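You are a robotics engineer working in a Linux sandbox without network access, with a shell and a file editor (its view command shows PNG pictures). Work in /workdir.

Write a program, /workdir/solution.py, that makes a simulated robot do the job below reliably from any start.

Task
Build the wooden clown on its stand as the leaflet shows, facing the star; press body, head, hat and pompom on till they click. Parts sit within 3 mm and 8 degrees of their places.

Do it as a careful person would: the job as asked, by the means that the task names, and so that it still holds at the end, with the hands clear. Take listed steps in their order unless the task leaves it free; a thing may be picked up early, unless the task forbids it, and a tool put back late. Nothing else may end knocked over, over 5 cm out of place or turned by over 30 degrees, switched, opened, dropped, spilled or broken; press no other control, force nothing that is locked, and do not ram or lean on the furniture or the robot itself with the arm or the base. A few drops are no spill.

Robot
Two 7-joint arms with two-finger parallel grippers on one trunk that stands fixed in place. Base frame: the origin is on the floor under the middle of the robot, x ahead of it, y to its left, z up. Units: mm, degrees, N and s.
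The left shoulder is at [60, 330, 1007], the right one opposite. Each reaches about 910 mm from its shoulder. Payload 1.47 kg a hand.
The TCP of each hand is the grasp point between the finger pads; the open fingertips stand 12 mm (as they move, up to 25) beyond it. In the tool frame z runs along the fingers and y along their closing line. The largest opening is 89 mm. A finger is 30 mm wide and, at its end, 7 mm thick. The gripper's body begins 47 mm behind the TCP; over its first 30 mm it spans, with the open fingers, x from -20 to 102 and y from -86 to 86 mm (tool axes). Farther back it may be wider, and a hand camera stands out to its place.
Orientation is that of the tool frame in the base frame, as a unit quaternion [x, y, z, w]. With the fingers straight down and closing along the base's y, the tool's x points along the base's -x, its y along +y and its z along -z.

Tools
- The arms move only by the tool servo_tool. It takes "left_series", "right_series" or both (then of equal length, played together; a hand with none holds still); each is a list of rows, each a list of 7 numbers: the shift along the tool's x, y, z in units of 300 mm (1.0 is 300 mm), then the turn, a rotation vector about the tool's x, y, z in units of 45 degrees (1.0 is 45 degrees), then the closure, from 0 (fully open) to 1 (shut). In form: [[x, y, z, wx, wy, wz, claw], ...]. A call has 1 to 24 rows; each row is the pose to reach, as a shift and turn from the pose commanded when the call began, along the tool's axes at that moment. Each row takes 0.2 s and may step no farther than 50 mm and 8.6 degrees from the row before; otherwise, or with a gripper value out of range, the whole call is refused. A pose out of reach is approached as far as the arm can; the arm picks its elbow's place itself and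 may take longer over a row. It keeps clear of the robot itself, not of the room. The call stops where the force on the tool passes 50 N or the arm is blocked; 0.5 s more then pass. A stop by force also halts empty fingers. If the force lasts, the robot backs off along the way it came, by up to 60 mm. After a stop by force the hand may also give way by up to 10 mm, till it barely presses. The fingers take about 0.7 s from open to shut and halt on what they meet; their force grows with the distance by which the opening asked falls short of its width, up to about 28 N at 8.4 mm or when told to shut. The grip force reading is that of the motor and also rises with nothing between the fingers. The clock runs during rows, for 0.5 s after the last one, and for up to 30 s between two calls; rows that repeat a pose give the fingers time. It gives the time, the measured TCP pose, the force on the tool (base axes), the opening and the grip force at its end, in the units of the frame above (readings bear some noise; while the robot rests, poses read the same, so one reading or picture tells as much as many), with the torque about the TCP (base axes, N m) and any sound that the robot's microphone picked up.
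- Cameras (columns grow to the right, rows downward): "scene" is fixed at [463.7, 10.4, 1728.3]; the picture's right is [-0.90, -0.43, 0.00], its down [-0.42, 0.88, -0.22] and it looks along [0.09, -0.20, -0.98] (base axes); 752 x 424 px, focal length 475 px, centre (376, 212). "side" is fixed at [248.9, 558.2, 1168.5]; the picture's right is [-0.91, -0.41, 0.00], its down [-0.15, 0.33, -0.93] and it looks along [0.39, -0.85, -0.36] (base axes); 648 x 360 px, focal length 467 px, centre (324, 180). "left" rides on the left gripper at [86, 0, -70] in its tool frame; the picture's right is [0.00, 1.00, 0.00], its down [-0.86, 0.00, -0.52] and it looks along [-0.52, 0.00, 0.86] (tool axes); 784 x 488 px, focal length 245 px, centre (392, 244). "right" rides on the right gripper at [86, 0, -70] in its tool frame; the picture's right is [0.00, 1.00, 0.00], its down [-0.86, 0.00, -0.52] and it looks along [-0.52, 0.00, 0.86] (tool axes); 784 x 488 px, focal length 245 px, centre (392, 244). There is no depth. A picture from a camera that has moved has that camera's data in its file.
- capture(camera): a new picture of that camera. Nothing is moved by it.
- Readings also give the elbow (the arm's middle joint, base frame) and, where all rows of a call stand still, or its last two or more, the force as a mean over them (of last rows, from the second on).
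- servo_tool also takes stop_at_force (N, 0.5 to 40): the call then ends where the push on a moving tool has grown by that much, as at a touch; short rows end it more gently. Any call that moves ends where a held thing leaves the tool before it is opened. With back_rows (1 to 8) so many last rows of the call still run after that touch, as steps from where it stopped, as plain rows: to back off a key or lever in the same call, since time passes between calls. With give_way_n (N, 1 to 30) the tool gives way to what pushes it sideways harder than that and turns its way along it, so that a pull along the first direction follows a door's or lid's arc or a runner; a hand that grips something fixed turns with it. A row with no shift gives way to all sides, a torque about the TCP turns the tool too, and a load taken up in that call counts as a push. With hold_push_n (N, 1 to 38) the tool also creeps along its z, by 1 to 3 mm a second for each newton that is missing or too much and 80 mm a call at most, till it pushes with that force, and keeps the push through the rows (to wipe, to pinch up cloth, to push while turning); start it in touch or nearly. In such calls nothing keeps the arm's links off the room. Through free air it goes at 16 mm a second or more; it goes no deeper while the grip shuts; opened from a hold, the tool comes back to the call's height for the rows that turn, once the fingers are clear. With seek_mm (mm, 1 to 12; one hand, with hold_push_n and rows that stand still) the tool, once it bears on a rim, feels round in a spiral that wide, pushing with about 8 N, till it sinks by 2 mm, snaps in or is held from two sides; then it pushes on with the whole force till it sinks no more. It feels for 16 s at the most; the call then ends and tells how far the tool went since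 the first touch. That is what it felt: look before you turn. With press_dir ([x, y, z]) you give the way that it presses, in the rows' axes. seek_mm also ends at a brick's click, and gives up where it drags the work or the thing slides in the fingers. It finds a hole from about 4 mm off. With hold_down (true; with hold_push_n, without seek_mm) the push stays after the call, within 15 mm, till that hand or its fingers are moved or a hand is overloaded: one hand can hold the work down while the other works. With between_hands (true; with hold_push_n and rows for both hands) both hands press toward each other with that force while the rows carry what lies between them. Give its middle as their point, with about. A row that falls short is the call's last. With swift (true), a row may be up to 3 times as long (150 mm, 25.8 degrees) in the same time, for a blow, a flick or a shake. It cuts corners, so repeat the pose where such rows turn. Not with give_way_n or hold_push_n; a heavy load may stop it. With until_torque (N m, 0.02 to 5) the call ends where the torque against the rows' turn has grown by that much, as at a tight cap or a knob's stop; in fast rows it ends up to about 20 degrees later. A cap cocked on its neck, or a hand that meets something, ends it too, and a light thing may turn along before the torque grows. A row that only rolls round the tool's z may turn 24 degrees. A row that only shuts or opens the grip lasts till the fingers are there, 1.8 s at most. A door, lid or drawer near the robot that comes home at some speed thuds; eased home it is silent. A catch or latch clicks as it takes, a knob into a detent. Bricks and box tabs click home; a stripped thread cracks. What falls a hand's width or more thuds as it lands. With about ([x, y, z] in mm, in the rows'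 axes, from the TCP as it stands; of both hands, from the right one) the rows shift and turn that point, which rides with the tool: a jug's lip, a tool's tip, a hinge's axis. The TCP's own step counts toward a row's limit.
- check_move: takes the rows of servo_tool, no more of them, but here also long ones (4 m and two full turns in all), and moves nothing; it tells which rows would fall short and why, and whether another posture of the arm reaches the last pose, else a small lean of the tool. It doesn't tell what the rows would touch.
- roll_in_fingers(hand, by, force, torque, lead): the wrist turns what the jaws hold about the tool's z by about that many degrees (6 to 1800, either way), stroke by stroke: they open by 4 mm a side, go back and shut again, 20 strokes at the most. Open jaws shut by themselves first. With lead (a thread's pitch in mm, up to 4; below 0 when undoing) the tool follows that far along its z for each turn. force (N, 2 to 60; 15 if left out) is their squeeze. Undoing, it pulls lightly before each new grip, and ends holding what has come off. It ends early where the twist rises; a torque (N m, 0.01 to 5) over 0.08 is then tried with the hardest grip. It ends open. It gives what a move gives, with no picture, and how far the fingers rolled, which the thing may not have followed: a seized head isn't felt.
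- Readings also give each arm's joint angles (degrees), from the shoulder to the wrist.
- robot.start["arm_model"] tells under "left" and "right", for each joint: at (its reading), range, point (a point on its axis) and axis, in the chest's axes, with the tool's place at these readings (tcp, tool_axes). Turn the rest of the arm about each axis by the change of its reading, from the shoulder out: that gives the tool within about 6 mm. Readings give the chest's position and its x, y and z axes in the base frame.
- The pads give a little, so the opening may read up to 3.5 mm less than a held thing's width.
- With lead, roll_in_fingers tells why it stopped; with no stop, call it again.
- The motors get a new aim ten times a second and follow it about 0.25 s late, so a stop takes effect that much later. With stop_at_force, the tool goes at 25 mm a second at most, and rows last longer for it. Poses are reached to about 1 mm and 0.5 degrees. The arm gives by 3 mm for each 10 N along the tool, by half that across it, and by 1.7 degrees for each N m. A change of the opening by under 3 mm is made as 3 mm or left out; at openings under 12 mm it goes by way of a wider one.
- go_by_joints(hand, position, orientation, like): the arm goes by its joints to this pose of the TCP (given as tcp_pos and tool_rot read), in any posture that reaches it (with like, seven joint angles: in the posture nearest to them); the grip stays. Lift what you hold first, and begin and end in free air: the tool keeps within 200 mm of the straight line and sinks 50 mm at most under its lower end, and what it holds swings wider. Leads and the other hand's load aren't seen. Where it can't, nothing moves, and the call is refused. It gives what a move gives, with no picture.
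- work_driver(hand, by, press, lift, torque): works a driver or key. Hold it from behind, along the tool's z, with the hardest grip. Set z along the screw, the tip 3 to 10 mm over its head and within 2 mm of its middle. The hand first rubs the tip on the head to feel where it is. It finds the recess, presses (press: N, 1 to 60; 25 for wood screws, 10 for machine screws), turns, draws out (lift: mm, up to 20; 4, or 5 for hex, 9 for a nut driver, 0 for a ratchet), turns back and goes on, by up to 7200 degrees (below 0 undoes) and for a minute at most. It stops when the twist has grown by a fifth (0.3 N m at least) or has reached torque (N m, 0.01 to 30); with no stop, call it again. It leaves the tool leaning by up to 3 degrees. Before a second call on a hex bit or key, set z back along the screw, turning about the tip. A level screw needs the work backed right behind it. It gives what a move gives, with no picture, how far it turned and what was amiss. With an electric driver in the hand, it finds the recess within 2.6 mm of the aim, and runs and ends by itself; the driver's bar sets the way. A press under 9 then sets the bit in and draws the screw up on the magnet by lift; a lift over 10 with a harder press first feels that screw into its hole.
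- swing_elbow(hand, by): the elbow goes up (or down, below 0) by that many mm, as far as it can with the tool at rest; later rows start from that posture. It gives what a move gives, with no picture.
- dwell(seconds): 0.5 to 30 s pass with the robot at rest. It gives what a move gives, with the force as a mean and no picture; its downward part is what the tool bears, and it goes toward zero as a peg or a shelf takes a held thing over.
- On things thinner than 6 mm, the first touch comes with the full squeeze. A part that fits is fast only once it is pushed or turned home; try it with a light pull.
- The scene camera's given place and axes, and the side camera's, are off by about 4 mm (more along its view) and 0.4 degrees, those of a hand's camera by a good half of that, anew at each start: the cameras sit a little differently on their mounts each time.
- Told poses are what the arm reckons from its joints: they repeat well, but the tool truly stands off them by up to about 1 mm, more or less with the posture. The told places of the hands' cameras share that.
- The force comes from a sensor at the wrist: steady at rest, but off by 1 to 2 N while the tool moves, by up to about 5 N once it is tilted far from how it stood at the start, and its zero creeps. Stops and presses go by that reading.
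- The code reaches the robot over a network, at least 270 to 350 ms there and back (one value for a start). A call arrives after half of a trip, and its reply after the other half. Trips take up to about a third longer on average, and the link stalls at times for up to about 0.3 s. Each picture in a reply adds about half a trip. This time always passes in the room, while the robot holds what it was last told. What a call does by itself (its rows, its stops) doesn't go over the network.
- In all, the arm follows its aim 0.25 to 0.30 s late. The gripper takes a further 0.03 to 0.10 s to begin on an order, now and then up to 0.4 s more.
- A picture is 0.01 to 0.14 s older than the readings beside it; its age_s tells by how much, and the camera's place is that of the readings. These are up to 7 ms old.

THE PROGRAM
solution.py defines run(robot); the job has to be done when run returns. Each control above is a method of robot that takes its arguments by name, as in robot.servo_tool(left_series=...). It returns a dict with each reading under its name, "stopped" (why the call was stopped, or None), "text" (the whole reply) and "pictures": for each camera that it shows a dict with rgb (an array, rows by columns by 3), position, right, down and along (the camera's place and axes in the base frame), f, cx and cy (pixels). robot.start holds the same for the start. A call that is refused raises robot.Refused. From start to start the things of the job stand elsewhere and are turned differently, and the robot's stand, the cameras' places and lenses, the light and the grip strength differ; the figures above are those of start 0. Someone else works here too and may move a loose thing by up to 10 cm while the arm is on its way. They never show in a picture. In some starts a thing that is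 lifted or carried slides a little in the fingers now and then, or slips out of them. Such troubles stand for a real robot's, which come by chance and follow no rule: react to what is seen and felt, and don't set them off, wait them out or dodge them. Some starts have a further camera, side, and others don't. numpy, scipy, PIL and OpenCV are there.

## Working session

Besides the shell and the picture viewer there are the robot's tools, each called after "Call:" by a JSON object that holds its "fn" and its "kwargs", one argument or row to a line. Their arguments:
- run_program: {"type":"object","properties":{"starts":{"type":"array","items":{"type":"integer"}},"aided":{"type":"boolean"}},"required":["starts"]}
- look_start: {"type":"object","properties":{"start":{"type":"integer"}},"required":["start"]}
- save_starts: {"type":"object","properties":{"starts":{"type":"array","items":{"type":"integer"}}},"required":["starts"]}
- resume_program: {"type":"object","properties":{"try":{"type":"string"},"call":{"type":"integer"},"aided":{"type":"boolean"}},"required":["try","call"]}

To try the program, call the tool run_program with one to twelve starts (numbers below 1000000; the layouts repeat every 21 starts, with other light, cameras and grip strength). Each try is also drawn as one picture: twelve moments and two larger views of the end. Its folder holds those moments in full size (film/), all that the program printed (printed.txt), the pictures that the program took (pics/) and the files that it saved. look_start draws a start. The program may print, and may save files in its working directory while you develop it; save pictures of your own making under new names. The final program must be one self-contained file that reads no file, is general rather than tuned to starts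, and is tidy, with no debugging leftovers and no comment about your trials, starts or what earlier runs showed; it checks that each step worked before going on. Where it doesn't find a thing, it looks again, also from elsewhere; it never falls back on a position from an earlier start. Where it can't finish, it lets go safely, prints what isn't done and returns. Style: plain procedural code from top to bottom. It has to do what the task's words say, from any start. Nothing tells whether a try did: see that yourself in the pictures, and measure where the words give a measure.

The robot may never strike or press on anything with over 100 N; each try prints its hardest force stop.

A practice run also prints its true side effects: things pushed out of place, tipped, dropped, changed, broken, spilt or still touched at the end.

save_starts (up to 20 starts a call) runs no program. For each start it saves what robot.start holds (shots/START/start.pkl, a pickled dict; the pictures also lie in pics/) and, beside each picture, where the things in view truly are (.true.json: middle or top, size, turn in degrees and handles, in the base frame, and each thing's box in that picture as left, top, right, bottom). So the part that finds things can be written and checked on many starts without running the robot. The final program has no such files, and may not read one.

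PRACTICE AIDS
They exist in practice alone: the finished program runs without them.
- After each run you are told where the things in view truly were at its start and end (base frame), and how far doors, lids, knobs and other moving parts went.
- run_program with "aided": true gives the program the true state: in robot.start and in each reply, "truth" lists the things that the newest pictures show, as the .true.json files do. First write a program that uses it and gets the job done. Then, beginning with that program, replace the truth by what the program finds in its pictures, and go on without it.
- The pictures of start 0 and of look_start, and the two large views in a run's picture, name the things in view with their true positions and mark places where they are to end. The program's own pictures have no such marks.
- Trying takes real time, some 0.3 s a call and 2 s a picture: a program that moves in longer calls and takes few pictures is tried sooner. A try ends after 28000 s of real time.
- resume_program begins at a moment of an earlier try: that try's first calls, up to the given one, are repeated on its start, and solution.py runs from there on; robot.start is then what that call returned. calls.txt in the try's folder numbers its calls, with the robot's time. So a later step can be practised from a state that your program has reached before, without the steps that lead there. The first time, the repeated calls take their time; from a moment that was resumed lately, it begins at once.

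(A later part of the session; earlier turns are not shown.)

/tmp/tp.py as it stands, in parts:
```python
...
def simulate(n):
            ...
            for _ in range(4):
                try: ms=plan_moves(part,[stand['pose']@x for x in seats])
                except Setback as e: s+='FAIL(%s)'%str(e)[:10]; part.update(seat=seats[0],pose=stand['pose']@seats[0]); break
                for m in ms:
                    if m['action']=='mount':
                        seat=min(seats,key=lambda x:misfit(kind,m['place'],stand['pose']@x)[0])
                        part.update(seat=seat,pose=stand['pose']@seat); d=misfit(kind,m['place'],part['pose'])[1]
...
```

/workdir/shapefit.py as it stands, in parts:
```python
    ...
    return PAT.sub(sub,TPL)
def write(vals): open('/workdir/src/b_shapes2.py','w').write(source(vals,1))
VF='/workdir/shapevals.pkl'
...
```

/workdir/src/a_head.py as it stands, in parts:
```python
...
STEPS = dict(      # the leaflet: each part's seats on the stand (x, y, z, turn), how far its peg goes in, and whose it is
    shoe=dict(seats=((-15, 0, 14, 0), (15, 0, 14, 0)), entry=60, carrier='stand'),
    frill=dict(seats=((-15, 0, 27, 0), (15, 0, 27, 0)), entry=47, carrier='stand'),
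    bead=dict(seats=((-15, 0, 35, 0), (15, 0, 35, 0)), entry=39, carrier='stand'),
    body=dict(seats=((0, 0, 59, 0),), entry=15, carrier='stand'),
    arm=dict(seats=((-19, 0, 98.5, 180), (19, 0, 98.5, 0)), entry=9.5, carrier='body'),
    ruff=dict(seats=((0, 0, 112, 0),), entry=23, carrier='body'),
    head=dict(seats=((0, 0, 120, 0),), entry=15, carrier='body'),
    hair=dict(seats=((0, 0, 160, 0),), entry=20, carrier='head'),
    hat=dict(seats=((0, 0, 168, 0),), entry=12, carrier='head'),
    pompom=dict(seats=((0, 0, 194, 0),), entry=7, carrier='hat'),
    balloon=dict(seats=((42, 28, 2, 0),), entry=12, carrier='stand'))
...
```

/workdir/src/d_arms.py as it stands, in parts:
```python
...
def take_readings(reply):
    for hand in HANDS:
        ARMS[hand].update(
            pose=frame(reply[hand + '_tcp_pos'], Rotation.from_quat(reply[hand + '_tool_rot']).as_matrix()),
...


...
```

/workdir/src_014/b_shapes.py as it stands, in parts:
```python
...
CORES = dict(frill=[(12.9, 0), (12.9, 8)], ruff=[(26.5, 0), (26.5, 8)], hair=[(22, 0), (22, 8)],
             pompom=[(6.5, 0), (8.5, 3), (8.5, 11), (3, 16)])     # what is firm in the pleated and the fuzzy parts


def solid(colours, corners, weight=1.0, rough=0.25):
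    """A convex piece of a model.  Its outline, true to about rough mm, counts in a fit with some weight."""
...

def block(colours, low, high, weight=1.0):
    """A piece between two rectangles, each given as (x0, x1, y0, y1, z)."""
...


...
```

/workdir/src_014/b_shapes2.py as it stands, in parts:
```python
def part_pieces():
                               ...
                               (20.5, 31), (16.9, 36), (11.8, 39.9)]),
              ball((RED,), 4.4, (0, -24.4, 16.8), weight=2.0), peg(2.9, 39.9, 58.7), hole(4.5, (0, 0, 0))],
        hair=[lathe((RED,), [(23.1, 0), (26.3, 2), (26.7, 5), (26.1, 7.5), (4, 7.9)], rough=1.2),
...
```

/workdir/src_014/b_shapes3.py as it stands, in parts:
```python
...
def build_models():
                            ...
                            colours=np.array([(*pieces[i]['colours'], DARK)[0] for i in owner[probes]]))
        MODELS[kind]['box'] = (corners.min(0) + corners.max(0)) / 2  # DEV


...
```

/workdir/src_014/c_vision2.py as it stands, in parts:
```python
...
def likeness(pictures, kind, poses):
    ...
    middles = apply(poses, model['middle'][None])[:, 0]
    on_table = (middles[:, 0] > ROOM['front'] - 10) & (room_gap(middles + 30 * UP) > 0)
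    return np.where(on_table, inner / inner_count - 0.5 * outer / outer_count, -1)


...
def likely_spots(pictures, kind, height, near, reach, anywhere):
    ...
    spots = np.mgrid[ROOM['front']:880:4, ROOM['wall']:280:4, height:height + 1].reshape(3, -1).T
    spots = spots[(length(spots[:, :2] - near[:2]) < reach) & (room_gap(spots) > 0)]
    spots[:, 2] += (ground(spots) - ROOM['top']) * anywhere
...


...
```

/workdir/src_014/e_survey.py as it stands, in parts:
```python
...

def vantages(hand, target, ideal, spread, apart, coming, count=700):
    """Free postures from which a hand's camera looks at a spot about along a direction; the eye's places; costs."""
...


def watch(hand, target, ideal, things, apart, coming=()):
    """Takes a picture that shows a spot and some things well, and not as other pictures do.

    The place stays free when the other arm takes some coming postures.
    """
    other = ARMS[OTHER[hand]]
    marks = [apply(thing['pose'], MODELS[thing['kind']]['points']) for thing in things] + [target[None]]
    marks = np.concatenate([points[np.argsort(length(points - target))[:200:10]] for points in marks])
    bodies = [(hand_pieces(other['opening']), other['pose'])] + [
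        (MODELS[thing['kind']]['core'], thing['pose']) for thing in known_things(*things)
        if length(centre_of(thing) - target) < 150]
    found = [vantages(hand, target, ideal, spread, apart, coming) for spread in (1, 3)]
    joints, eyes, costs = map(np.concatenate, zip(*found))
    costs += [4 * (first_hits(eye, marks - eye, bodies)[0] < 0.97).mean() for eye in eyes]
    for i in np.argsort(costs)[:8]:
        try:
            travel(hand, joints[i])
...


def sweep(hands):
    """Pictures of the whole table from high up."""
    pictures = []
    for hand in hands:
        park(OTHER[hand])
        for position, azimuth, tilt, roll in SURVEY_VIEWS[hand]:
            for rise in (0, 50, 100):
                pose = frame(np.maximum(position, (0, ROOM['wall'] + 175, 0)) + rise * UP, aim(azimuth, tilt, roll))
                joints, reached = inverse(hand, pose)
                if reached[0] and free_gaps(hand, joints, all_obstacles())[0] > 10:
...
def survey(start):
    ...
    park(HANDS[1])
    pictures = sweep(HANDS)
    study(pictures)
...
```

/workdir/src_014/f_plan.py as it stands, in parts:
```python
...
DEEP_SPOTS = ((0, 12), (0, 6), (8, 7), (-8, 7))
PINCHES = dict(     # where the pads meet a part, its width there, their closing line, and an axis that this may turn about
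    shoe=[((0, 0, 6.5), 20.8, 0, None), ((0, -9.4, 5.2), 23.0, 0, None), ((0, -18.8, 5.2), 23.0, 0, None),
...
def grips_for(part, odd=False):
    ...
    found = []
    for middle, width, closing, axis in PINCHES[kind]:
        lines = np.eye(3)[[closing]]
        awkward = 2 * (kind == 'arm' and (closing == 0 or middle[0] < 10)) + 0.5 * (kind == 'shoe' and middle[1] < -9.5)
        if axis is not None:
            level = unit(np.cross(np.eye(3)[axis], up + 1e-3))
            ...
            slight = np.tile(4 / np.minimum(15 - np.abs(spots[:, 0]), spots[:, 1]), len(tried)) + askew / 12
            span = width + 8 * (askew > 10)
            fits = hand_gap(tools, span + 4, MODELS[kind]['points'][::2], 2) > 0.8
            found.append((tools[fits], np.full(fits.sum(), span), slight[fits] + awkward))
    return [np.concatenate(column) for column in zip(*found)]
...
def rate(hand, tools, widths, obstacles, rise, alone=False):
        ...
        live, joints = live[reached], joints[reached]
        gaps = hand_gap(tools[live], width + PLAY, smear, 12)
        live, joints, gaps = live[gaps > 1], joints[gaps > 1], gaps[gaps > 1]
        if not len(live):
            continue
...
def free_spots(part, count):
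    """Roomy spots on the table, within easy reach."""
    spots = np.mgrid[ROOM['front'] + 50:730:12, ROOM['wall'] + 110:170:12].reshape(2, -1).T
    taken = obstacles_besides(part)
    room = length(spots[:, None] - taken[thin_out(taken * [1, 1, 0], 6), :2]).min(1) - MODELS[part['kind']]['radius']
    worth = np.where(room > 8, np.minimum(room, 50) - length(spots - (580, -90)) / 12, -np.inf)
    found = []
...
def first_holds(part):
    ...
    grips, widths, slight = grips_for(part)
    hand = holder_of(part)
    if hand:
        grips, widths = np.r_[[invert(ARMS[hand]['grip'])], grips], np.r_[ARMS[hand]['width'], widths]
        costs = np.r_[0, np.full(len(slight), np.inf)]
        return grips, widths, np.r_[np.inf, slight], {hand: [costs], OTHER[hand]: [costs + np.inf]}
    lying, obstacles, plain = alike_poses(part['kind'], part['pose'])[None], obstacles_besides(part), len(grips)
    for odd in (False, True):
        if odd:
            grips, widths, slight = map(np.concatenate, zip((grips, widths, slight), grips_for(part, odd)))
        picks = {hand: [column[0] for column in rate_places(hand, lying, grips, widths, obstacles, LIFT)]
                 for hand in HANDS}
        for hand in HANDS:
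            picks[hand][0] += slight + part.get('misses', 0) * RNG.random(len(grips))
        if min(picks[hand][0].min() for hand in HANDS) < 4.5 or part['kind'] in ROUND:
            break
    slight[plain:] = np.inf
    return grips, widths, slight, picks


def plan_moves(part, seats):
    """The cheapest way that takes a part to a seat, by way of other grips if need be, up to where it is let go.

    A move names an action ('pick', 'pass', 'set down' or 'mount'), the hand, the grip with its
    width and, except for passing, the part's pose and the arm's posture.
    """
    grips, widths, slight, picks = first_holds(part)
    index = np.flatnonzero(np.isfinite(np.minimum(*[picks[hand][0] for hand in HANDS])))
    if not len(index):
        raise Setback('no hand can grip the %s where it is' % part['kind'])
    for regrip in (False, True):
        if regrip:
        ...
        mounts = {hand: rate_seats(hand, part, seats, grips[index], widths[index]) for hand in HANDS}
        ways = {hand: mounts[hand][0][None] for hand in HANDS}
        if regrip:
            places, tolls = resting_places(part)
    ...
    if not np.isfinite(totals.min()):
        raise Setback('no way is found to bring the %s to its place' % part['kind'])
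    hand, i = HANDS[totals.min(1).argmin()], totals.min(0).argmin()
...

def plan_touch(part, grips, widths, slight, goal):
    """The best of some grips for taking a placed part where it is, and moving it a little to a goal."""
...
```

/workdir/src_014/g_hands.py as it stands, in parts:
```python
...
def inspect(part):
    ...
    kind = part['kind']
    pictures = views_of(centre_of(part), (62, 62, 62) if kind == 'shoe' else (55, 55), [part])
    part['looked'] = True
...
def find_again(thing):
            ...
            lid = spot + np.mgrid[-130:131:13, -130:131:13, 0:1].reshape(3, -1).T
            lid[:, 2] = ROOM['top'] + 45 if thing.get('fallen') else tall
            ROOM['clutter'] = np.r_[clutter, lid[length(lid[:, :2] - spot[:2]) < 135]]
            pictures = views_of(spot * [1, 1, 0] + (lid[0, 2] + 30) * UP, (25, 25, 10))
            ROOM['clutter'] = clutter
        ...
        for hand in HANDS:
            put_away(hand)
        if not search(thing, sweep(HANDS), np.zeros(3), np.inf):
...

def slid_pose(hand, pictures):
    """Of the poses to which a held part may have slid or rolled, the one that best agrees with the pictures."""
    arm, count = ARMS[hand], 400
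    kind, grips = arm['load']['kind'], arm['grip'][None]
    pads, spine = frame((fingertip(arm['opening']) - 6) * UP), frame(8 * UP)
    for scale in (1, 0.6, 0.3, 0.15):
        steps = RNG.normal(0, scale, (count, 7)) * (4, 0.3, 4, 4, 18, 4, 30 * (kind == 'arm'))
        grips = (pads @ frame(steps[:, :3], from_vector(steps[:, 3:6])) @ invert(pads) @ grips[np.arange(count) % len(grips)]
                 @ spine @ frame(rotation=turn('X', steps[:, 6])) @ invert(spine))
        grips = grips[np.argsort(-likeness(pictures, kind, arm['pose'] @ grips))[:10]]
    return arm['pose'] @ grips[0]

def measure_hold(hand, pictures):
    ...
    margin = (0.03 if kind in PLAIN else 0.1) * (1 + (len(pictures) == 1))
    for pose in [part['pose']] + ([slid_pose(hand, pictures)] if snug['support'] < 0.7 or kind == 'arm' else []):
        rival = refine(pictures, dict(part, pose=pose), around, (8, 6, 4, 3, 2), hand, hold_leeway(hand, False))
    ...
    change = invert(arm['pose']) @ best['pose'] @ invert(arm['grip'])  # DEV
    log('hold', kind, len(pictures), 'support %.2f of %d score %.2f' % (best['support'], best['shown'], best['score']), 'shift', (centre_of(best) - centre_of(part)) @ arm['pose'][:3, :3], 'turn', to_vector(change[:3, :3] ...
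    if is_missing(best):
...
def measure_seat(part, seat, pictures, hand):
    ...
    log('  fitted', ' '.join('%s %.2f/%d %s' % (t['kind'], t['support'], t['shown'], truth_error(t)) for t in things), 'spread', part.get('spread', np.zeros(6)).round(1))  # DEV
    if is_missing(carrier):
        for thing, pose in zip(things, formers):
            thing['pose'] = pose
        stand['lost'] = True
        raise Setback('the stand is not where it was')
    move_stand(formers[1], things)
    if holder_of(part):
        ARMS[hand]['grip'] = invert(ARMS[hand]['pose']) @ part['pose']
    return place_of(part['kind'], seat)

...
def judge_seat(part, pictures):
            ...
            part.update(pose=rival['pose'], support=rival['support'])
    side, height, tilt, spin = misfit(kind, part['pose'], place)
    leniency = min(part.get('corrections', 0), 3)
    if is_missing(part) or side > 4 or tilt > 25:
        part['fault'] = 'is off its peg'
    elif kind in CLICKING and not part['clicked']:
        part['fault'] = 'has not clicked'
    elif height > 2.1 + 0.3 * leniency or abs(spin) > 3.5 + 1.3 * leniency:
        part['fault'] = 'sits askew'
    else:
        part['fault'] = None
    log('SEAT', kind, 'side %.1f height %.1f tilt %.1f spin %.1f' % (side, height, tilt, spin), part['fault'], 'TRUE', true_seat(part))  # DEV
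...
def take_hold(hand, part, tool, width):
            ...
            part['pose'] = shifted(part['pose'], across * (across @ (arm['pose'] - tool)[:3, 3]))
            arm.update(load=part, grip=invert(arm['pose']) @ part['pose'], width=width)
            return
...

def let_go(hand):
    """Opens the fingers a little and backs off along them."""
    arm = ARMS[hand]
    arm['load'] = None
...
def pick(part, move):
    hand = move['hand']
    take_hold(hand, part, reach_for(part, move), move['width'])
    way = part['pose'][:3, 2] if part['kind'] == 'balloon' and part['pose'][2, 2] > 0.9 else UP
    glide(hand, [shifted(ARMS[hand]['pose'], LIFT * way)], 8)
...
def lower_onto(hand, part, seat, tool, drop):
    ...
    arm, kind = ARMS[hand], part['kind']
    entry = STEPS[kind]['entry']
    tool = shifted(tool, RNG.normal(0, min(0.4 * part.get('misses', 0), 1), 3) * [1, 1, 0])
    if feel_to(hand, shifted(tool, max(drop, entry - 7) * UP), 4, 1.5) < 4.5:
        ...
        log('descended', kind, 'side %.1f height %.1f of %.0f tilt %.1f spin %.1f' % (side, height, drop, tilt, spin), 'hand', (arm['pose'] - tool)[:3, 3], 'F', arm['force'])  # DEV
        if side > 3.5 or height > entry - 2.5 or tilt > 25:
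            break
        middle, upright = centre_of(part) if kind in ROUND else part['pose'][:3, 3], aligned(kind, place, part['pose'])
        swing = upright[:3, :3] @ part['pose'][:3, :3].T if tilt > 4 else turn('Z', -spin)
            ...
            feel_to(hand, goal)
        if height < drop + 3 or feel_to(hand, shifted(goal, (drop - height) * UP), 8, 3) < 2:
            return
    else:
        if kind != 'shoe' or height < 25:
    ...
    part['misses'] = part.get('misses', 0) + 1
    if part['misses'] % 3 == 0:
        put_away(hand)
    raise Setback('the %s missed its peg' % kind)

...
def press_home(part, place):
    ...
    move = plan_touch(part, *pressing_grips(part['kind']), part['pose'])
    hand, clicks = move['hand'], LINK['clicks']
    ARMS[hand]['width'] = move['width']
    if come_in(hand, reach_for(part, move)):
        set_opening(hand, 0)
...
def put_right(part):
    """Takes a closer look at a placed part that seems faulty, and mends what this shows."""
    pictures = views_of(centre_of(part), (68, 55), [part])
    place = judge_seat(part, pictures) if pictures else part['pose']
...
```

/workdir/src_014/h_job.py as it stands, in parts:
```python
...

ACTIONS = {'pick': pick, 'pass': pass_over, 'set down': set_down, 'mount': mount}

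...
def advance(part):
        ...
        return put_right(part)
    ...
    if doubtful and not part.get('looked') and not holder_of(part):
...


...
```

```bash
cd /workdir && cat > /tmp/e2.py <<'EOF'
from ed import *
# ---- marks
sub('b_shapes','''# what is firm in the pleated and the fuzzy parts
''','''# what is firm in the pleated and the fuzzy parts
SPINS = dict(arm=(WOOD, frame(8 * UP, turn('Y', 90))),      # nearly round parts: the colour of the marks that show
             head=(RED, frame()))                           # how they are turned, and a frame with z along their axis
''')
sub('b_shapes','''def block(colours''','''def cheek(azimuth):
    disc = lathe((RED,), [(3, -22.4), (2.6, -23.3)], (0, 0, 15.2), 'y')['corners']
    return solid((RED,), disc @ turn('Z', azimuth), 0.0, 0.7)


def block(colours''')
sub('b_shapes2',"peg(2.9, 39.9, 58.7), hole(4.5, (0, 0, 0))],","peg(2.9, 39.9, 58.7), hole(4.5, (0, 0, 0)),\n              cheek(-49.6), cheek(49.6)],")
sub('b_shapes3','''        MODELS[kind]['box'] =''','''        if kind in SPINS:
            marks = np.flatnonzero([SPINS[kind][0] in pieces[i]['colours'] for i in owner])
            marks = np.random.default_rng(0).permutation(marks)[:60]
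            MODELS[kind].update(marks=points[marks], facings=normals[marks])
        MODELS[kind]['box'] =''')
func('c_vision2','refine','''
def spin_to_marks(pictures, thing, around):
    """Turns a head or an arm about its axis if its marks agree far better with the pictures then; tells if so.

    The thing gets 'marked', how clearly the marks were seen where they belong.
    """
    model, (colour, axis) = MODELS[thing['kind']], SPINS[thing['kind']]
    angles = (np.arange(0, 360, 6.0) + 180) % 360 - 180
    poses = thing['pose'] @ axis @ frame(rotation=turn('Z', angles)) @ invert(axis)
    points, facings = apply(poses, model['marks']), model['facings'] @ np.swapaxes(poses[:, :3, :3], 1, 2)
    plain = [piece for piece in model['pieces'] if colour not in piece['colours']]
    votes = np.zeros(len(angles))
    for picture in pictures:
        eye = picture['pose'][:3, 3]
        index, seen = index_at(picture, points)
        weights = seen * np.maximum(0, (unit(eye - points) * facings).sum(-1))
        shown = np.nonzero(weights)
        if len(shown[0]):
            bodies = bodies_in(picture, around) + [(plain, thing['pose'])]
            depth, met = first_hits(eye, unit(points[shown] - eye), bodies)
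            alike = np.array([piece is not None and colour in piece['colours'] for piece in met])
            weights[shown] *= (depth > length(points[shown] - eye) - 1.5) & ~alike
            closeness = min(1, 160 / length(centre_of(thing) - eye))
            votes += 5 * closeness * (weights * (MODELS['colours'][index, colour] - 0.35)).mean(1)
    best = (votes - np.abs(angles) / 1000).argmax()
    best = best * (votes[best] > votes[0] + 0.25)
    if best: log('  spin', thing['kind'], 'by %.0f votes %.2f against %.2f' % (angles[best], votes[best], votes[0]))  # DEV
    DEV['votes'] = votes  # DEV
    thing.update(pose=poses[best], marked=votes[best])
    return best > 0


def refine(pictures, thing, around, reaches=(6, 4, 3, 2, 2), anchor=None, leeway=None):
    """Fits a single thing to the pictures and scores it."""
    fit(pictures, [thing], [leeway or leeway_at_rest(thing)], around, reaches, anchor)
    if thing['kind'] in SPINS and spin_to_marks(pictures, thing, around):
        fit(pictures, [thing], [leeway or leeway_at_rest(thing)], around, reaches, anchor)
    thing['score'] = likeness(pictures, thing['kind'], thing['pose'][None])[0] + thing['support']
    return thing
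''')
sub('c_vision2',"(room_gap(middles + 30 * UP) > 0)","(edge_gap(middles) > 3)")
sub('c_vision2',"& (room_gap(spots) > 0)]","& (edge_gap(spots) > 6)]")

# ---- vantages
func('e_survey','vantages','''
def blind_costs(eyes, target, things):
    """For each place of an eye, a cost for how much of some things near a spot, and of their marks, is hidden."""
    costs = np.zeros(len(eyes))
    near = [thing for thing in known_things() if length(centre_of(thing) - target) < 150]
    hands = [(hand_pieces(ARMS[hand]['opening']), ARMS[hand]['pose']) for hand in HANDS if ARMS[hand]['load']]
    for thing in things:
        model = MODELS[thing['kind']]
        bodies = hands + [(MODELS[other['kind']]['core'], other['pose']) for other in near if other is not thing]
        points = apply(thing['pose'], model['points'])
        for point in points[np.argsort(length(points - target))[:240:40]]:
            costs += (first_hits(point, unit(eyes - point), bodies)[0] < length(eyes - point)) / len(things)
        if 'marks' in model and thing is things[0]:
            shown, bodies = 0, bodies + [(model['core'], thing['pose'])]
            for point, facing in zip(apply(thing['pose'], model['marks'][:10]), model['facings'] @ thing['pose'][:3, :3].T):
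                ways = unit(eyes - point)
                shown += np.maximum(0, ways @ facing) * (first_hits(point, ways, bodies)[0] > length(eyes - point))
            costs += 4 * np.maximum(0, 1 - shown / 2)
    return costs


def vantages(hand, target, ideal, things, apart, coming, count=1400):
    """The best free postures from which a hand's camera looks at a spot, about along an ideal direction."""
    spread = RNG.choice([1, 3], (count, 1))
    ways = unit(unit(ideal) + RNG.normal(0, 0.22 * spread, (count, 3)))
    sights = unit(np.c_[RNG.uniform(-0.35, 0.35, count), RNG.uniform(-0.45, 0.05, count), np.ones(count)])
    squared = from_vector(unit(np.cross(sights, UP)) * angle_between(sights, UP)[:, None])
    axes = aim(heading(ways), angle_between(ways, -UP), RNG.uniform(-180, 180, count)) @ squared
    eyes = target - ways * RNG.uniform(105, 150 + 50 * spread)
    poses = frame(eyes, axes) @ invert(CAMERA_MOUNT)
    heights = room_gap(apply(poses, hand_points(FULL_OPENING)[::25])).min(1)
    live = np.flatnonzero((heights > 18) & (poses[:, 0, 3] > 340))
    joints, reached = inverse(hand, poses[live])
    live, joints = live[reached], joints[reached]
    if not len(live):
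        return []
    costs = (angle_between(ways[live], ideal) / 25 + length(target - eyes[live]) / 50
             + np.maximum(0, 55 - heights[live]) / 30 + np.abs(joints - ARMS[hand]['joints']).max(1) / 120
             + 2 * strain(joints) + blind_costs(eyes[live], target, things))
    for picture in apart:
        costs += np.maximum(0, 65 - angle_between(ways[live], target - picture['pose'][:3, 3])) / 12
    order, obstacles, free = np.argsort(costs), all_obstacles(), []
    while len(order) and len(free) < 10:
        batch, order = order[:30], order[30:]
        for posture in [None, *coming]:
            batch = batch[free_gaps(hand, joints[batch], obstacles, posture) > 18] if len(batch) else batch
        free += list(batch)
    DEV['vantages'] = [(costs[i], length(eyes[live[i]] - target), angle_between(ways[live[i]], -UP), heading(ways[live[i]])) for i in free]  # DEV
    return joints[free[:10]]
''')
func('e_survey','watch','''
def watch(hand, target, ideal, things, apart, coming=()):
    """Takes a picture that shows a spot and some things well, and not as other pictures do.

    The place stays free when the other arm takes some coming postures.
    """
    postures = vantages(hand, target, ideal, things, apart, coming)
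    for i, posture in enumerate(postures):
        try:
            travel(hand, posture, 30 + 10 * i)
        except NoWay:
            continue
        log('watch', hand, 'no. %d cost %.1f range %.0f slope %.0f azimuth %.0f' % (i, *DEV['vantages'][i]))  # DEV
        return snapshot(hand)
    raise NoWay('the %s hand finds no place to look from' % hand)
''')
sub('e_survey','''                pose = frame(np.maximum(position, (0, ROOM['wall'] + 175, 0)) + rise * UP, aim(azimuth, tilt, roll))
''','''                spot = np.maximum(position + RNG.uniform(-jitter, jitter, 3), (0, ROOM['wall'] + 175, 0))
                pose = frame(spot + rise * UP, aim(azimuth, tilt, roll))
''')
sub('e_survey',"def sweep(hands):","def sweep(jitter=0.0):")
sub('e_survey',"    for hand in hands:\n        park(OTHER","    for hand in HANDS:\n        park(OTHER")
sub('e_survey',"sweep(HANDS)","sweep()")
sub('g_hands',"sweep(HANDS)","sweep(25)")
sub('a_head','''    shoe=dict(seats=((-15, 0, 14, 0), (15, 0, 14, 0)), entry=60, carrier='stand'),
    frill=dict(seats=((-15, 0, 27, 0), (15, 0, 27, 0)), entry=47, carrier='stand'),''','''    shoe=dict(seats=((-15, 0, 14.5, 0), (15, 0, 14.5, 0)), entry=59.5, carrier='stand'),
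    frill=dict(seats=((-15, 0, 26.8, 0), (15, 0, 26.8, 0)), entry=47.2, carrier='stand'),''')
sub('a_head',"((0, 0, 59, 0),), entry=15,","((0, 0, 59.6, 0),), entry=14.4,")
sub('a_head',"((-19, 0, 98.5, 180), (19, 0, 98.5, 0)), entry=9.5","((-19, 0, 98.2, 180), (19, 0, 98.2, 0)), entry=10.4")
sub('a_head',"((0, 0, 112, 0),), entry=23","((0, 0, 113, 0),), entry=22.5")
sub('a_head',"((0, 0, 120, 0),), entry=15","((0, 0, 122.4, 0),), entry=13.2")
sub('a_head',"((0, 0, 160, 0),), entry=20","((0, 0, 162.4, 0),), entry=20")
sub('a_head',"((0, 0, 168, 0),), entry=12","((0, 0, 170.6, 0),), entry=11.8")
sub('a_head',"((0, 0, 194, 0),), entry=7","((0, 0, 196.6, 0),), entry=7")
EOF
./py /tmp/e2.py && grep -n "picture p" runs/014_start12/log.txt | grep -E "head|hair" | awk '{print $3,$4,$5,$6}' | tr '\n' ';' | cut -c1-2500; echo; grep -n "picture p" runs/014_start7/log.txt | grep -E "arm" | awk '{print $3,$4,$6}' | tr '\n' ';' | cut -c1-2500
```

```text
p161 left head pick;p162 left head pick;p163 right head pass;p164 left head pass;p165 right head pass;p166 left head pass;p167 right head mount;p168 left head mount;p169 left head mount;p170 right head mount;p171 left head mount;p172 right head mount;p173 right head mount;p174 left head mount;p175 right head mount;p176 left head mount;p177 right head mount;p178 left head mount;p179 right head mount;p180 left head mount;p181 right head mount;p182 right head mount;p183 right head mount;p184 right head mount;p185 right head mount;p186 right head mount;p187 right head mount;p188 right head mount;p189 right head mount;p190 right head mount;p191 right head mount;p192 right head mount;p193 right head mount;p194 right head mount;p195 right head mount;p196 right hair pick;p197 right hair pick;p198 right hair mount;p199 left hair mount;p200 left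 hair mount;p201 right hair mount;p202 left hair mount;p203 right hair mount;p204 right hair mount;p205 left hair mount;p206 right hair mount;p207 left hair mount;

p099 left pick;p100 left pick;p101 right pass;p102 left pass;p103 right pass;p104 left pass;p105 right mount;p106 left mount;p107 left mount;p108 right mount;p109 left mount;p110 right mount;p111 right mount;p112 left mount;p113 right mount;p114 left mount;p115 left mount;p116 right mount;p117 left mount;p118 right mount;p119 right mount;p120 left mount;p121 right mount;p122 left mount;p123 left mount;p124 right mount;p125 left mount;p126 right mount;p127 right mount;p128 left mount;p129 left mount;p130 left mount;p131 left pick;p132 left pick;p133 left mount;p134 right mount;p135 right mount;p136 left mount;p137 right mount;p138 left mount;p139 left mount;p140 right mount;p141 right mount;p142 left mount;p143 left mount;p144 right mount;p145 right mount;p146 left mount;p147 right mount;p148 left mount;p149 right mount;p150 left mount;p151 right mount;p152 left mount;p153 left mount;p154 right mount;p155 right mount;p156 left mount;p157 left mount;p158 right mount;p159 right mount;p160 left mount;p161 right mount;p162 left mount;p163 right mount;p164 left mount;p165 right mount;p166 left mount;p167 right mount;p168 left mount;p169 right pass;p170 left pass;p171 left mount;p172 right mount;p173 right mount;p174 left mount;p175 right mount;p176 left mount;p177 right mount;p178 left mount;p179 right mount;p180 left mount;p181 right mount;p182 right mount;p183 right mount;p184 right mount;p185 right mount;p186 left pick;p187 left pick;p188 right pass;p189 left pass;p190 right pass;p191 left pass;p192 right mount;p193 left mount;p194 right mount;p195 left mount;p196 right mount;p197 left mount;p198 left mount;p199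 right mount;p200 left mount;p201 right mount;p202 right mount;p203 left mount;
```

```bash
cd /workdir && cat > /tmp/t1.py <<'EOF'
exec(open('/workdir/dev.py').read())
def test(run,kind,ns,st=None):
    restore(run,'p%03d'%(st or ns[-1])); ps=pics(run,*ns)
    c=[t for t in THINGS if t['kind']==kind and t['pose'] is not None]
    part=next((t for t in c if holder_of(t)),None) or min(c,key=lambda t:length(project(ps[-1],centre_of(t))[0]-ps[-1]['centre']))
    before=truth_error(part); t0=time.process_time()
    t=dict(part); h=holder_of(part)
    refine(ps,t,known_things(part),(4,3,2,2),h,hold_leeway(h) if h else None)
    print(run,ns,before,'->',truth_error(t),'marked %.2f support %.2f'%(t['marked'],t['support']),'%.1fs'%(time.process_time()-t0))
    print('    ',' '.join('%.0f'%(10*v) for v in np.roll(DEV['votes'],30)[::2]))
if __name__=='__main__':
  test('014_start12','head',[159,160])
  test('014_start12','head',[161]);test('014_start12','head',[162])
  test('014_start12','head',[163,164]);test('014_start12','head',[165,166])
  test('014_start12','head',[168,169,170]);test('014_start12','head',[173,174])
  for ns in ([97,98],[99],[100],[101,102],[103,104],[106,107,108],[109,110],[111,112],[114,115,116]): test('014_start7','arm',ns)
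EOF
./py /tmp/t1.py
```

```text
[0|1]   spin head by 72 votes 0.02 against -0.82
014_start12 [159, 160] <err [-2.77 -0.49  0.54] tilt 117/116 yaw 36> -> <err [-0.02  0.57  0.97] tilt 117/116 yaw -1> marked 0.02 support 0.86 0.1s
     -4 -5 -6 -6 -6 -7 -8 -9 -10 -11 -11 -12 -12 -11 -11 -8 -5 -3 -2 -1 -1 0 -0 -0 0 -0 -0 -1 -2 -3
014_start12 [161] <err [1.07 0.44 1.83] tilt 117/116 yaw -20> -> <err [ 1.49 -0.15  0.47] tilt 117/116 yaw -19> marked -0.04 support 0.90 0.0s
     -6 -5 -5 -4 -4 -3 -1 -0 -0 -0 0 0 -0 -0 -0 -0 -1 -2 -2 -2 -2 -3 -3 -3 -4 -4 -4 -5 -5 -5
014_start12 [162] <err [2.08 0.78 0.15] tilt 117/117 yaw -21> -> <err [2.07 0.53 0.21] tilt 117/117 yaw -21> marked 0.00 support 0.65 0.0s
     -4 -3 -2 -2 -0 0 0 0 0 0 0 0 0 0 0 0 0 -0 -1 -1 -1 -2 -3 -3 -3 -3 -5 -5 -6 -5
[0|2]   spin head by -24 votes 0.23 against -0.06
014_start12 [163, 164] <err [1.12 0.31 0.73] tilt 97/97 yaw -70> -> <err [ 0.68  0.4  -0.2 ] tilt 96/97 yaw 0> marked 0.23 support 0.75 0.1s
     -4 -3 -2 -2 -0 -0 -1 -2 -2 -2 -2 -2 1 2 -1 -1 -0 -0 -1 -1 -1 -1 -1 -1 -2 -3 -4 -4 -6 -5
[0|2]   spin head by -30 votes 0.08 against -0.18
014_start12 [165, 166] <err [-0.85 -0.17  2.5 ] tilt 96/99 yaw -69> -> <err [-0.39  0.29  0.73] tilt 99/99 yaw 0> marked 0.08 support 0.77 0.1s
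     -3 -4 -5 -4 -5 -5 -3 -3 -2 -1 0 0 0 1 -1 -2 -2 -2 -1 -0 0 0 -0 -1 -1 -0 -0 -0 -3 -3
[0|2]   spin head by -30 votes 1.83 against -1.05
014_start12 [168, 169, 170] <err [-0.97 -0.44  1.54] tilt 0/0 yaw 30> -> <err [-0.53  0.9   0.47] tilt 0/0 yaw 0> marked 1.83 support 0.74 0.1s
     -3 -2 -2 -4 -3 -5 -6 -5 2 2 -3 -4 12 14 -4 -11 -2 4 -7 -10 -4 2 -5 -4 -1 -0 0 -0 -2 -3
[0|2]   spin head by -30 votes 0.78 against -0.63
014_start12 [173, 174] <err [-0.65 -0.77 -0.14] tilt 0/0 yaw 29> -> <err [-0.32  0.55 -0.16] tilt 1/0 yaw -0> marked 0.78 support 0.75 0.1s
     -3 -3 -3 -3 -2 -2 -2 -2 -0 -0 -1 -1 5 8 -4 -6 -0 4 -7 -9 -6 0 -6 -4 -2 -1 -0 -0 -1 -3
014_start7 [97, 98] <err [ 0.23  1.3  -0.48] tilt 128/126 yaw 1> -> <err [ 0.03  1.23 -0.25] tilt 124/126 yaw -0> marked 0.52 support 0.73 0.0s
     -9 -9 -8 -7 -4 -5 -6 -7 -6 -6 -6 -4 -2 -2 2 5 2 0 -1 -1 -1 -1 -1 -1 -3 -4 -6 -8 -8 -8
014_start7 [99] <err [ 0.04  1.29 -0.2 ] tilt 122/126 yaw -0> -> <err [-0.45  1.93 -1.52] tilt 129/126 yaw -0> marked 0.85 support 0.86 0.0s
     -3 -3 -4 -4 -4 -3 -4 -4 -3 -3 -3 -4 -1 3 5 8 8 6 5 4 3 2 1 1 -0 0 0 0 -1 -2
014_start7 [100] <err [-0.53  1.39 -1.05] tilt 123/126 yaw -2> -> <err [-0.52  0.99 -1.59] tilt 123/126 yaw -0> marked 0.86 support 0.66 0.0s
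     -3 -4 -4 -4 -4 -3 -4 -4 -3 -3 -4 -4 0 2 5 9 6 4 2 -0 -1 -1 -1 -0 0 0 -0 -1 -2 -3
014_start7 [101, 102] <err [-0.59 -1.21 -1.87] tilt 117/118 yaw -3> -> <err [ 0.01 -1.55 -1.89] tilt 116/118 yaw -1> marked 0.80 support 0.69 0.1s
     -3 -4 -4 -4 -4 -4 -4 -4 -3 -3 -4 -4 -1 1 4 8 6 3 1 -2 -3 -4 -4 -4 -3 -2 -3 -2 -2 -3
014_start7 [103, 104] <err [ 1.5  -0.84 -1.09] tilt 117/118 yaw 0> -> <err [ 0.9  -1.1  -1.91] tilt 118/118 yaw 1> marked 0.45 support 0.79 0.0s
     -3 -4 -2 -1 -0 -0 -0 0 0 0 -1 -2 -1 -1 2 5 2 -1 -1 -1 -1 -1 0 0 0 1 -0 1 0 -2
014_start7 [106, 107, 108] <err [1.82 0.03 0.26] tilt 0/1 yaw 0> -> <err [1.28 0.02 0.88] tilt 0/1 yaw 0> marked 0.18 support 0.84 0.1s
     -7 -7 -3 -2 -1 -0 -0 0 0 0 0 -0 -1 -2 -1 2 -2 -5 -5 -3 -2 -1 -0 -0 -0 0 -0 -1 -3 -5
014_start7 [109, 110] <err [ 1.58 -0.8   1.7 ] tilt 0/2 yaw 0> -> <err [ 1.54 -0.79  1.72] tilt 0/2 yaw 0> marked 0.00 support 0.91 0.1s
     -7 -6 -2 -2 -1 -0 -0 0 0 0 0 -0 -1 -0 -0 0 -1 -2 -2 -0 0 -0 -0 -0 -0 1 -0 -1 -3 -5
014_start7 [111, 112] <err [ 1.05 -0.72  1.  ] tilt 0/2 yaw 0> -> <err [ 1.01 -0.73  0.99] tilt 0/2 yaw 0> marked 0.00 support 0.91 0.1s
     -8 -5 -2 -2 -1 -0 -0 0 0 0 0 -0 -1 -1 -0 0 -0 -1 -2 -0 0 -0 -0 -0 0 0 -0 -1 -3 -5
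014_start7 [114, 115, 116] <err [ 1.93 -0.86  1.11] tilt 0/2 yaw 0> -> <err [ 1.26 -0.58  1.34] tilt 0/2 yaw 0> marked 0.23 support 0.83 0.1s
     -7 -7 -4 -3 -1 -1 -0 0 0 0 0 -0 -1 -2 -1 2 -1 -3 -4 -3 -1 -1 0 -0 -0 -1 -1 -1 -3 -7
```

```bash
cd /workdir && cat > /tmp/e3.py <<'EOF'
from ed import *
import re
p='/workdir/src/f_plan.py'; s=open(p).read()
a=s.index('PINCHES = dict('); b=s.index('PLAY = ')
s=s[:a]+'''PINCHES = dict(     # where the pads meet a part, its width there, their closing line, an axis it may turn about, a cost
    shoe=[((0, 0, 6.5), 20.8, 0, None, 0), ((0, -9.4, 5.2), 23.0, 0, None, 0), ((0, -18.8, 5.2), 23.0, 0, None, 0.5),
          ((0, -10, 5.2), 40.9, 1, None, 2.5)],
    frill=[((0, 0, 6.5), 25.8, 0, None, 0)],
    bead=[((0, 0, 12), 25.6, 0, None, 0)],
    body=[((0, 0, 18), 58.4, 0, None, 0), ((0, 0, 18), 37.6, 1, None, 0)],
    arm=[((3, 0, 8), 15.0, 1, 0, 1.5), ((18, 0, 8), 14.2, 1, 0, 0), ((28, 0, 8), 13.6, 1, 0, 0),
         ((19.1, 0, 8), 53.8, 0, None, 1.5)],
    ruff=[((0, 0, 6.5), 53.0, 0, None, 0)],
    head=[((0, 0, 20), 46.4, 0, 2, 0)],
    hair=[((0, 0, 6.5), 44.0, 0, None, 0)],
    hat=[((0, 0, 6.5), 29.0, 0, None, 0)],
    pompom=[((0, 0, 6.5), 17.0, 0, None, 0)],
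    balloon=[((0, 0, 101), 26.7, 0, None, 0), ((0, 0, 64), 4.9, 0, None, 0), ((0, 0, 45), 4.9, 0, None, 0)])
'''+s[b:]
open(p,'w').write(s)
sub('f_plan',"for middle, width, closing, axis in PINCHES[kind]:","for middle, width, closing, axis, toll in PINCHES[kind]:")
sub('f_plan','''        awkward = 2 * (kind == 'arm' and (closing == 0 or middle[0] < 10)) + 0.5 * (kind == 'shoe' and middle[1] < -9.5)
''','')
sub('f_plan','''            span = width + 8''','''            if kind == 'arm':
                pin = apply(invert(tools), MODELS[kind]['marks'])
                slight += 2 * ((np.abs(pin[..., 0]) < 17) & (pin[..., 2] < fingertip(width) + 2)).mean(1)
            span = width + 8''')
sub('f_plan',"slight[fits] + awkward","slight[fits] + toll")
sub('f_plan','''        gaps = hand_gap(tools[live], width + PLAY, smear, 12)
        live, joints, gaps = live[gaps > 1], joints[gaps > 1], gaps[gaps > 1]
''','''        gaps = np.full(len(live), 12.0)
        for opening in (width + PLAY, width):
            gaps = np.minimum(gaps, hand_gap(tools[live], opening, smear, 12))
            live, joints, gaps = live[gaps > 1], joints[gaps > 1], gaps[gaps > 1]
''')
sub('f_plan',"ROOM['front'] + 50:730:12","ROOM['front'] + 65:730:12")
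sub('f_plan',"(580, -90)","(600, -90)")
sub('f_plan','''def plan_moves(part, seats):
    """The cheapest way that takes a part to a seat, by way of other grips if need be, up to where it is let go.

    A move names an action ('pick', 'pass', 'set down' or 'mount'), the hand, the grip with its
    width and, except for passing, the part's pose and the arm's posture.
    """
    grips, widths, slight, picks = first_holds(part)
    index = np.flatnonzero(np.isfinite(np.minimum(*[picks[hand][0] for hand in HANDS])))
    if not len(index):
        raise Setback('no hand can grip the %s where it is' % part['kind'])
''','''def plan_moves(part, seats, shun_hold=False):
    """The cheapest way that takes a part to a seat, by way of other grips if need be, up to where it is let go.

    A move names an action ('pick', 'pass', 'set down' or 'mount'), the hand, the grip with its
    width and, except for passing, the part's pose and the arm's posture.  There are no moves if
    there is no way.  A hold that is shunned is changed before the part is mounted.
    """
    grips, widths, slight, picks = first_holds(part)
    index = np.flatnonzero(np.isfinite(np.minimum(*[picks[hand][0] for hand in HANDS])))
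    if not len(index):
        return []
''')
sub('f_plan','''        ways = {hand: mounts[hand][0][None] for hand in HANDS}
''','''        if shun_hold:
            mounts[holder_of(part)][0][0] = np.inf
        ways = {hand: mounts[hand][0][None] for hand in HANDS}
''')
sub('f_plan','''        raise Setback('no way is found to bring the %s to its place' % part['kind'])''','''        return []''')
sub('f_plan','''def plan_touch(''','''def plan_shove(part, stroke=45.0, count=300):
    """The best push with the shut fingertips that takes a hemmed-in part to where it can be gripped."""
    model, start, middle = MODELS[part['kind']], part['pose'], centre_of(part)
    obstacles, own, choices = obstacles_besides(part), points_of([part]), []
    near = obstacles[(length(obstacles - middle) < model['radius'] + stroke + 20)]
    for way in turn('Z', np.arange(0, 360, 30.0))[:, :, 0]:
        path = shifted(start, np.linspace(0, stroke, 8)[:, None] * way)
        gaps = distance_to(model['core'], apply(invert(path), near)).min(1, initial=20)
        end = own + stroke * way
        if gaps.min() < min(gaps[0], 2) - 1 or edge_gap(end).min() < 8 or end[:, 0].min() < ROOM['front'] + 45:
            continue
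        axes = aim(RNG.uniform(0, 360, count), RNG.uniform(0, 60, count), RNG.uniform(0, 360, count))
        axes = axes[axes[:, :, 2] @ way > -0.3]
        behind = RNG.uniform(8, 25, (len(axes), 1))
        tools = backed(frame(middle - way * (behind + ((middle - own) @ way).max()), axes), fingertip(0))
        tips = apply(tools, np.concatenate([piece['corners'] for piece in hand_pieces(0)[:2]]))
        tools = shifted(tools, (2.5 + (ground(tips) - tips[..., 2]).max(1))[:, None] * UP)
        strokes, shut, rated = (stroke + behind - 8) * way, np.zeros(len(tools)), []
        for hand in HANDS:
            costs, postures = rate(hand, tools, shut, np.r_[obstacles, own], 0)
            for share in (0.3, 0.65, 1):
                live = np.isfinite(costs)
                costs[live] += rate(hand, shifted(tools, share * strokes)[live], shut[live], obstacles, 0)[0] / 3
            costs += 3 * (1 - np.abs(way @ axes[:, :, :2]).max(1)) + 2 * RNG.random(len(costs))
            i = costs.argmin()
            rated.append(dict(action='shove', cost=costs[i], hand=hand, tool=tools[i], posture=postures[i], stroke=strokes[i]))
        move = min(rated, key=lambda move: move['cost'])
        if np.isfinite(move['cost']):
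            part['pose'] = path[-1]
            move['cost'] += 2 * min(12, *[rating[0].min() for rating in first_holds(part)[3].values()])
            part['pose'] = start
            choices.append(move)
            log('shove', heading(way).round(), move['hand'], 'cost %.1f' % move['cost'])  # DEV
    if not choices:
        raise Setback('no hand gets at the %s' % part['kind'])
    return min(choices, key=lambda move: move['cost'])


def plan_touch(''')

# ---- hands
sub('g_hands',"(62, 62, 62) if kind == 'shoe' else (55, 55), [part])","(62, 62, 62) if kind == 'shoe' else (55, 55, 10)[:2 + (kind in SPINS)], [part])")
sub('g_hands','''            ROOM['clutter'] = np.r_[clutter, lid[length(lid[:, :2] - spot[:2]) < 135]]
''','''            for arm in ARMS.values():
                lid = lid[distance_to(hand_pieces(arm['opening']), apply(invert(arm['pose']), lid)) > 30]
            ROOM['clutter'] = np.r_[clutter, lid[length(lid[:, :2] - spot[:2]) < 135]]
''')
sub('g_hands',"lid[:, 2] = ROOM['top'] + 45 if thing.get('fallen') else tall","lid[:, 2] = tall = ROOM['top'] + 45 if thing.get('fallen') else tall")
sub('g_hands',"(lid[0, 2] + 30) * UP","(tall + 30) * UP")
func('g_hands','slid_pose','''
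def slid_pose(hand, pictures):
    """Of the poses to which a held part may have slid, the one that best agrees with the pictures."""
    arm, count = ARMS[hand], 400
    grips, pads = arm['grip'][None], frame((fingertip(arm['opening']) - 6) * UP)
    for scale in (1, 0.6, 0.3, 0.15):
        steps = RNG.normal(0, scale, (count, 6)) * (4, 0.3, 4, 4, 18, 4)
        grips = pads @ frame(steps[:, :3], from_vector(steps[:, 3:])) @ invert(pads) @ np.resize(grips, (count, 4, 4))
        grips = grips[np.argsort(-likeness(pictures, arm['load']['kind'], arm['pose'] @ grips))[:10]]
    return arm['pose'] @ grips[0]
''')
sub('g_hands',"if snug['support'] < 0.7 or kind == 'arm' else []","if snug['support'] < 0.7 else []")
sub('g_hands',"'LOOSE' * (best is not snug), 'SLID' * int(slid))","'LOOSE' * (best is not snug), 'SLID' * int(slid), 'marked %.2f' % best['marked'] if kind in SPINS else '')")
sub('g_hands','''    if is_missing(carrier):
        for thing, pose in zip(things, formers):
            thing['pose'] = pose
        stand['lost'] = True
        raise Setback('the stand is not where it was')
    move_stand(formers[1], things)
''','''    if is_missing(carrier):
        if stand['support'] < 0.6:
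            for thing, pose in zip(things, formers):
                thing['pose'] = pose
            stand['lost'] = True
            raise Setback('the stand is not where it was')
        things.pop()['pose'] = formers[2]
    move_stand(formers[1], things)
''')
sub('g_hands','''    side, height, tilt, spin = misfit(kind, part['pose'], place)
    leniency = min(part.get('corrections', 0), 3)
    if is_missing(part) or side > 4 or tilt > 25:
        part['fault'] = 'is off its peg'
    elif kind in CLICKING and not part['clicked']:
        part['fault'] = 'has not clicked'
    elif height > 2.1 + 0.3 * leniency or abs(spin) > 3.5 + 1.3 * leniency:
        part['fault'] = 'sits askew'
    else:
''','''    if kind == 'head' and spin_to_marks(pictures, part, around):
        refine(pictures, part, around, (4, 3, 2, 2), hand, PLACED_LEEWAY)
    side, height, tilt, spin = misfit(kind, part['pose'], place)
    leniency = min(part.get('corrections', 0), 3)
    if is_missing(part) or side > 4 or tilt > 25:
        part['fault'] = 'is off its peg'
    elif abs(spin) > 3.5 + (0.5 if kind == 'arm' else 1.0) * leniency:
        part['fault'] = 'sits askew'
    elif kind == 'head' and part['marked'] < 0.25 and not leniency:
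        part['fault'] = 'is not checked'
    elif kind in CLICKING and not part['clicked']:
        part['fault'] = 'has not clicked'
    elif height > 2.1 + 0.3 * leniency:
        part['fault'] = 'sits askew'
    else:
''')
sub('g_hands',"arm.update(load=part, grip=invert(arm['pose']) @ part['pose'], width=width)","arm.update(load=part, grip=invert(arm['pose']) @ part['pose'], width=width, since=part.get('setbacks', 0))")
func('g_hands','put_away','''
def put_away(hand, count=400):
    """Lays what a hand holds onto a free spot of the table, as low as it can lie while it is in the fingers."""
    arm = ARMS[hand]
    part = arm['load']
    if part is None:
        return
    park(OTHER[hand])
    kind, spots = part['kind'], free_spots(part, 4) or [arm['pose'][:3, 3]]
    axes = aim(RNG.uniform(-90, 90, count), RNG.uniform(0, 55, count), RNG.uniform(0, 360, count))
    tools = set_on_table(kind, axes @ arm['grip'][:3, :3], np.resize(spots, (count, 3))) @ invert(arm['grip'])
    corners = np.concatenate([piece['corners'] for piece in hand_pieces(arm['width'])])
    tools = shifted(tools, np.maximum(0, ROOM['top'] + 4 - apply(tools, corners)[..., 2].min(1))[:, None] * UP)
    costs, postures = rate(hand, tools, np.full(count, arm['width']), obstacles_besides(part), LIFT)
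    costs += centre_of(dict(part, pose=tools @ arm['grip']))[:, 2] / 2
    goal = shifted(arm['pose'], (ROOM['top'] + 20 - arm['pose'][2, 3]) * UP)
    for i in np.argsort(costs)[:min(6, np.isfinite(costs).sum())]:
        try:
            go_to(hand, shifted(tools[i], LIFT * UP), postures[i])
        except NoWay:
            continue
        goal = shifted(tools[i], -2 * UP)
        break
    feel_to(hand, goal, 3)
    let_go(hand)
    part.update(lost=True, fallen=True)


def shove(part, move):
    hand = move['hand']
    park(OTHER[hand])
    go_to_open(hand, move['tool'], move['posture'], 0)
    if come_in(hand, move['tool']):
        feel_to(hand, shifted(ARMS[hand]['pose'], move['stroke']))
    pushed = (ARMS[hand]['pose'] - move['tool'])[:3, 3] @ unit(move['stroke'])
    clear = shifted(ARMS[hand]['pose'], -3 * unit(move['stroke']))
    glide(hand, [clear, backed(clear, BACK_OFF)], 10)
    part.update(pose=shifted(part['pose'], max(0, pushed - 8) * unit(move['stroke'])), lost=True, fallen=True, misses=0)
''')
sub('g_hands','''    entry = STEPS[kind]['entry']
    tool = shifted(tool, RNG''','''    entry, clicks = STEPS[kind]['entry'], LINK['clicks']
    tool = shifted(tool, RNG''')
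sub('g_hands','''        if side > 3.5 or height > entry - 2.5 or tilt > 25:
            break
''','''        if LINK['clicks'] == clicks and (side > 3.5 or height > entry - 2.5 or tilt > 25):
            break
''')
sub('g_hands','''        if height < drop + 3 or feel_to(hand, shifted(goal, (drop - height) * UP), 8, 3) < 2:
            return
''','''        down = height < drop + 3 + 1.5 * (kind in CLICKING) or LINK['clicks'] > clicks
        if down or feel_to(hand, shifted(goal, (drop - height) * UP), 8, 3) < 2:
            return
''')
sub('g_hands','''    if part['misses'] % 3 == 0:
        put_away(hand)
''','')
sub('g_hands','''    hand = move['hand']
    take_hold(hand, part, reach_for(part, move), move['width'])
    goal =''','''    hand, clicks = move['hand'], LINK['clicks']
    take_hold(hand, part, reach_for(part, move), move['width'])
    goal =''')
sub('g_hands','''    let_go(hand)
    part['pose'] = place
''','''    if kind in CLICKING and not part['clicked'] and LINK['clicks'] == clicks:
        press(hand)
    let_go(hand)
    part.update(pose=place, clicked=part['clicked'] or LINK['clicks'] > clicks)
''')
sub('g_hands',"pictures = views_of(centre_of(part), (68, 55), [part])","pictures = views_of(centre_of(part), (68, 55, 20)[:2 + (part['kind'] in SPINS)], [part])")
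# ---- job
sub('h_job',"'mount': mount}","'mount': mount, 'shove': shove}")
sub('h_job','''    doubtful = kind in ('arm', 'head') or part.get('fallen') or part['score'] < SURE[kind]
    if doubtful and not part.get('looked') and not holder_of(part):
        return inspect(part)
    for move in plan_moves(part, [place_of(kind, seat) for seat in free_seats(kind)]):
        DEV['tag'] = kind + ' ' + move['action']; log('==', DEV['tag'], move['hand'], 'tilt %.0f' % angle_between((move.get('place', np.eye(4)) @ move['grip'])[:3, 2], -UP), 'width', move['width'])  # DEV
        ACTIONS[move['action']](part, move)
''','''    hand = holder_of(part)
    doubtful = kind in SPINS or part.get('fallen') or part['score'] < SURE[kind]
    if doubtful and not part.get('looked') and not hand:
        return inspect(part)
    failures = part.get('setbacks', 0) - ARMS[hand]['since'] if hand else 0
    seats = [place_of(kind, seat) for seat in free_seats(kind)]
    moves = plan_moves(part, seats, failures > 2) if failures < 6 else []
    if not moves and hand:
        return put_away(hand)
    if not moves and not part.get('looked'):
        return inspect(part)
    for move in moves or [plan_shove(part)]:
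        DEV['tag'] = kind + ' ' + move['action']; log('==', DEV['tag'], move['hand'], 'tilt %.0f' % angle_between((move.get('place', np.eye(4)) @ move.get('grip', move.get('tool')))[:3, 2], -UP), 'width', move.get('width'))  # DEV
        ACTIONS[move['action']](part, move)
    for arm in ARMS.values():
        arm['barred'] = []
''')
sub('h_job',"for _ in range(12 + 8 * len(STEPS[kind]['seats'])):","for _ in range(15 + 12 * len(STEPS[kind]['seats'])):")
sub('h_job',"if DEV['setbacks'] > 14 or LINK['time'] > 2600: return False","if DEV['setbacks'] > 22 or LINK['time'] > 3300: return False")
sub('h_job',"if DEV['setbacks'] > 14: return False","if DEV['setbacks'] > 22: return False")
EOF
./py /tmp/e3.py && ./py - <<'EOF'
s=open('/tmp/tp.py').read()
s=s.replace('''                try: ms=plan_moves(part,[stand['pose']@x for x in seats])
''','''                try:
                    ms=plan_moves(part,[stand['pose']@x for x in seats])
                    if not ms:
                        m=plan_shove(part); s+='S%s%d/%.0f '%(m['hand'][0],heading(m['stroke']),m['cost']); part['pose']=shifted(part['pose'],45*unit(m['stroke'])); continue
''')
open('/workdir/tp.py','w').write(s)
EOF
(./py tp.py 3,0,7 > /tmp/o1 2>&1 & ./py tp.py 5,12,4 > /tmp/o2 2>&1; wait; cat /tmp/o1 /tmp/o2)
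```

```text
3 75s shoe:RM0 shoe:Sr89/5 L_RM0(13s) frill:RM60 frill:RM15 bead:RM15 bead:RM15 body:R>LM30p10 arm:LM73 arm:L>RM41(13s) ruff:RM45 head:R>LM30p10 hair:RM45 hat:RM45p10 pompom:RM45p10 balloon:RM60
0 59s shoe:R_RM0 shoe:RM0 frill:RM15 frill:RM15 bead:RM15 bead:RM15 body:RM90p10 arm:RM71 arm:RM67 ruff:RM45 head:R>LM30p10(13s) hair:RM45 hat:RM0p10 pompom:RM30p10 balloon:RM45
7 48s shoe:RM0 shoe:RM29 frill:RM60 frill:RM15 bead:RM15 bead:RM15 body:RM30p10 arm:RM70 arm:L>R>LM60 ruff:RM45 head:RM89p10 hair:LM45 hat:RM0p10 pompom:RM30p10 balloon:RM45
5 69s shoe:RM0 shoe:RM26 frill:RM60 frill:RM15 bead:LM0 bead:RM15 body:R>LM15p10 arm:L>RM45 arm:Sl-59/8 L>R>LM53 ruff:RM45 head:R>LM60p10 hair:LM45 hat:RM45p10 pompom:LM45p10 balloon:RM60
12 65s shoe:RM0 shoe:R_RM0 frill:RM15 frill:RM15 bead:RM15 bead:RM15 body:R_RM45p10 arm:RM70 arm:R>L>RM6 ruff:RM30 head:L>RM15p10(14s) hair:RM45 hat:RM0p10 pompom:RM45p10 balloon:RM60
4 51s shoe:RM0 shoe:RM30 frill:RM60 frill:RM15 bead:LM15 bead:RM15 body:RM75p10 arm:Sr0/30 Sl-90/6 L>R>LM59(12s) arm:R>LM37 ruff:RM45 head:RM89p10 hair:RM45 hat:RM0p10 pompom:LM30p10 balloon:RM45
```

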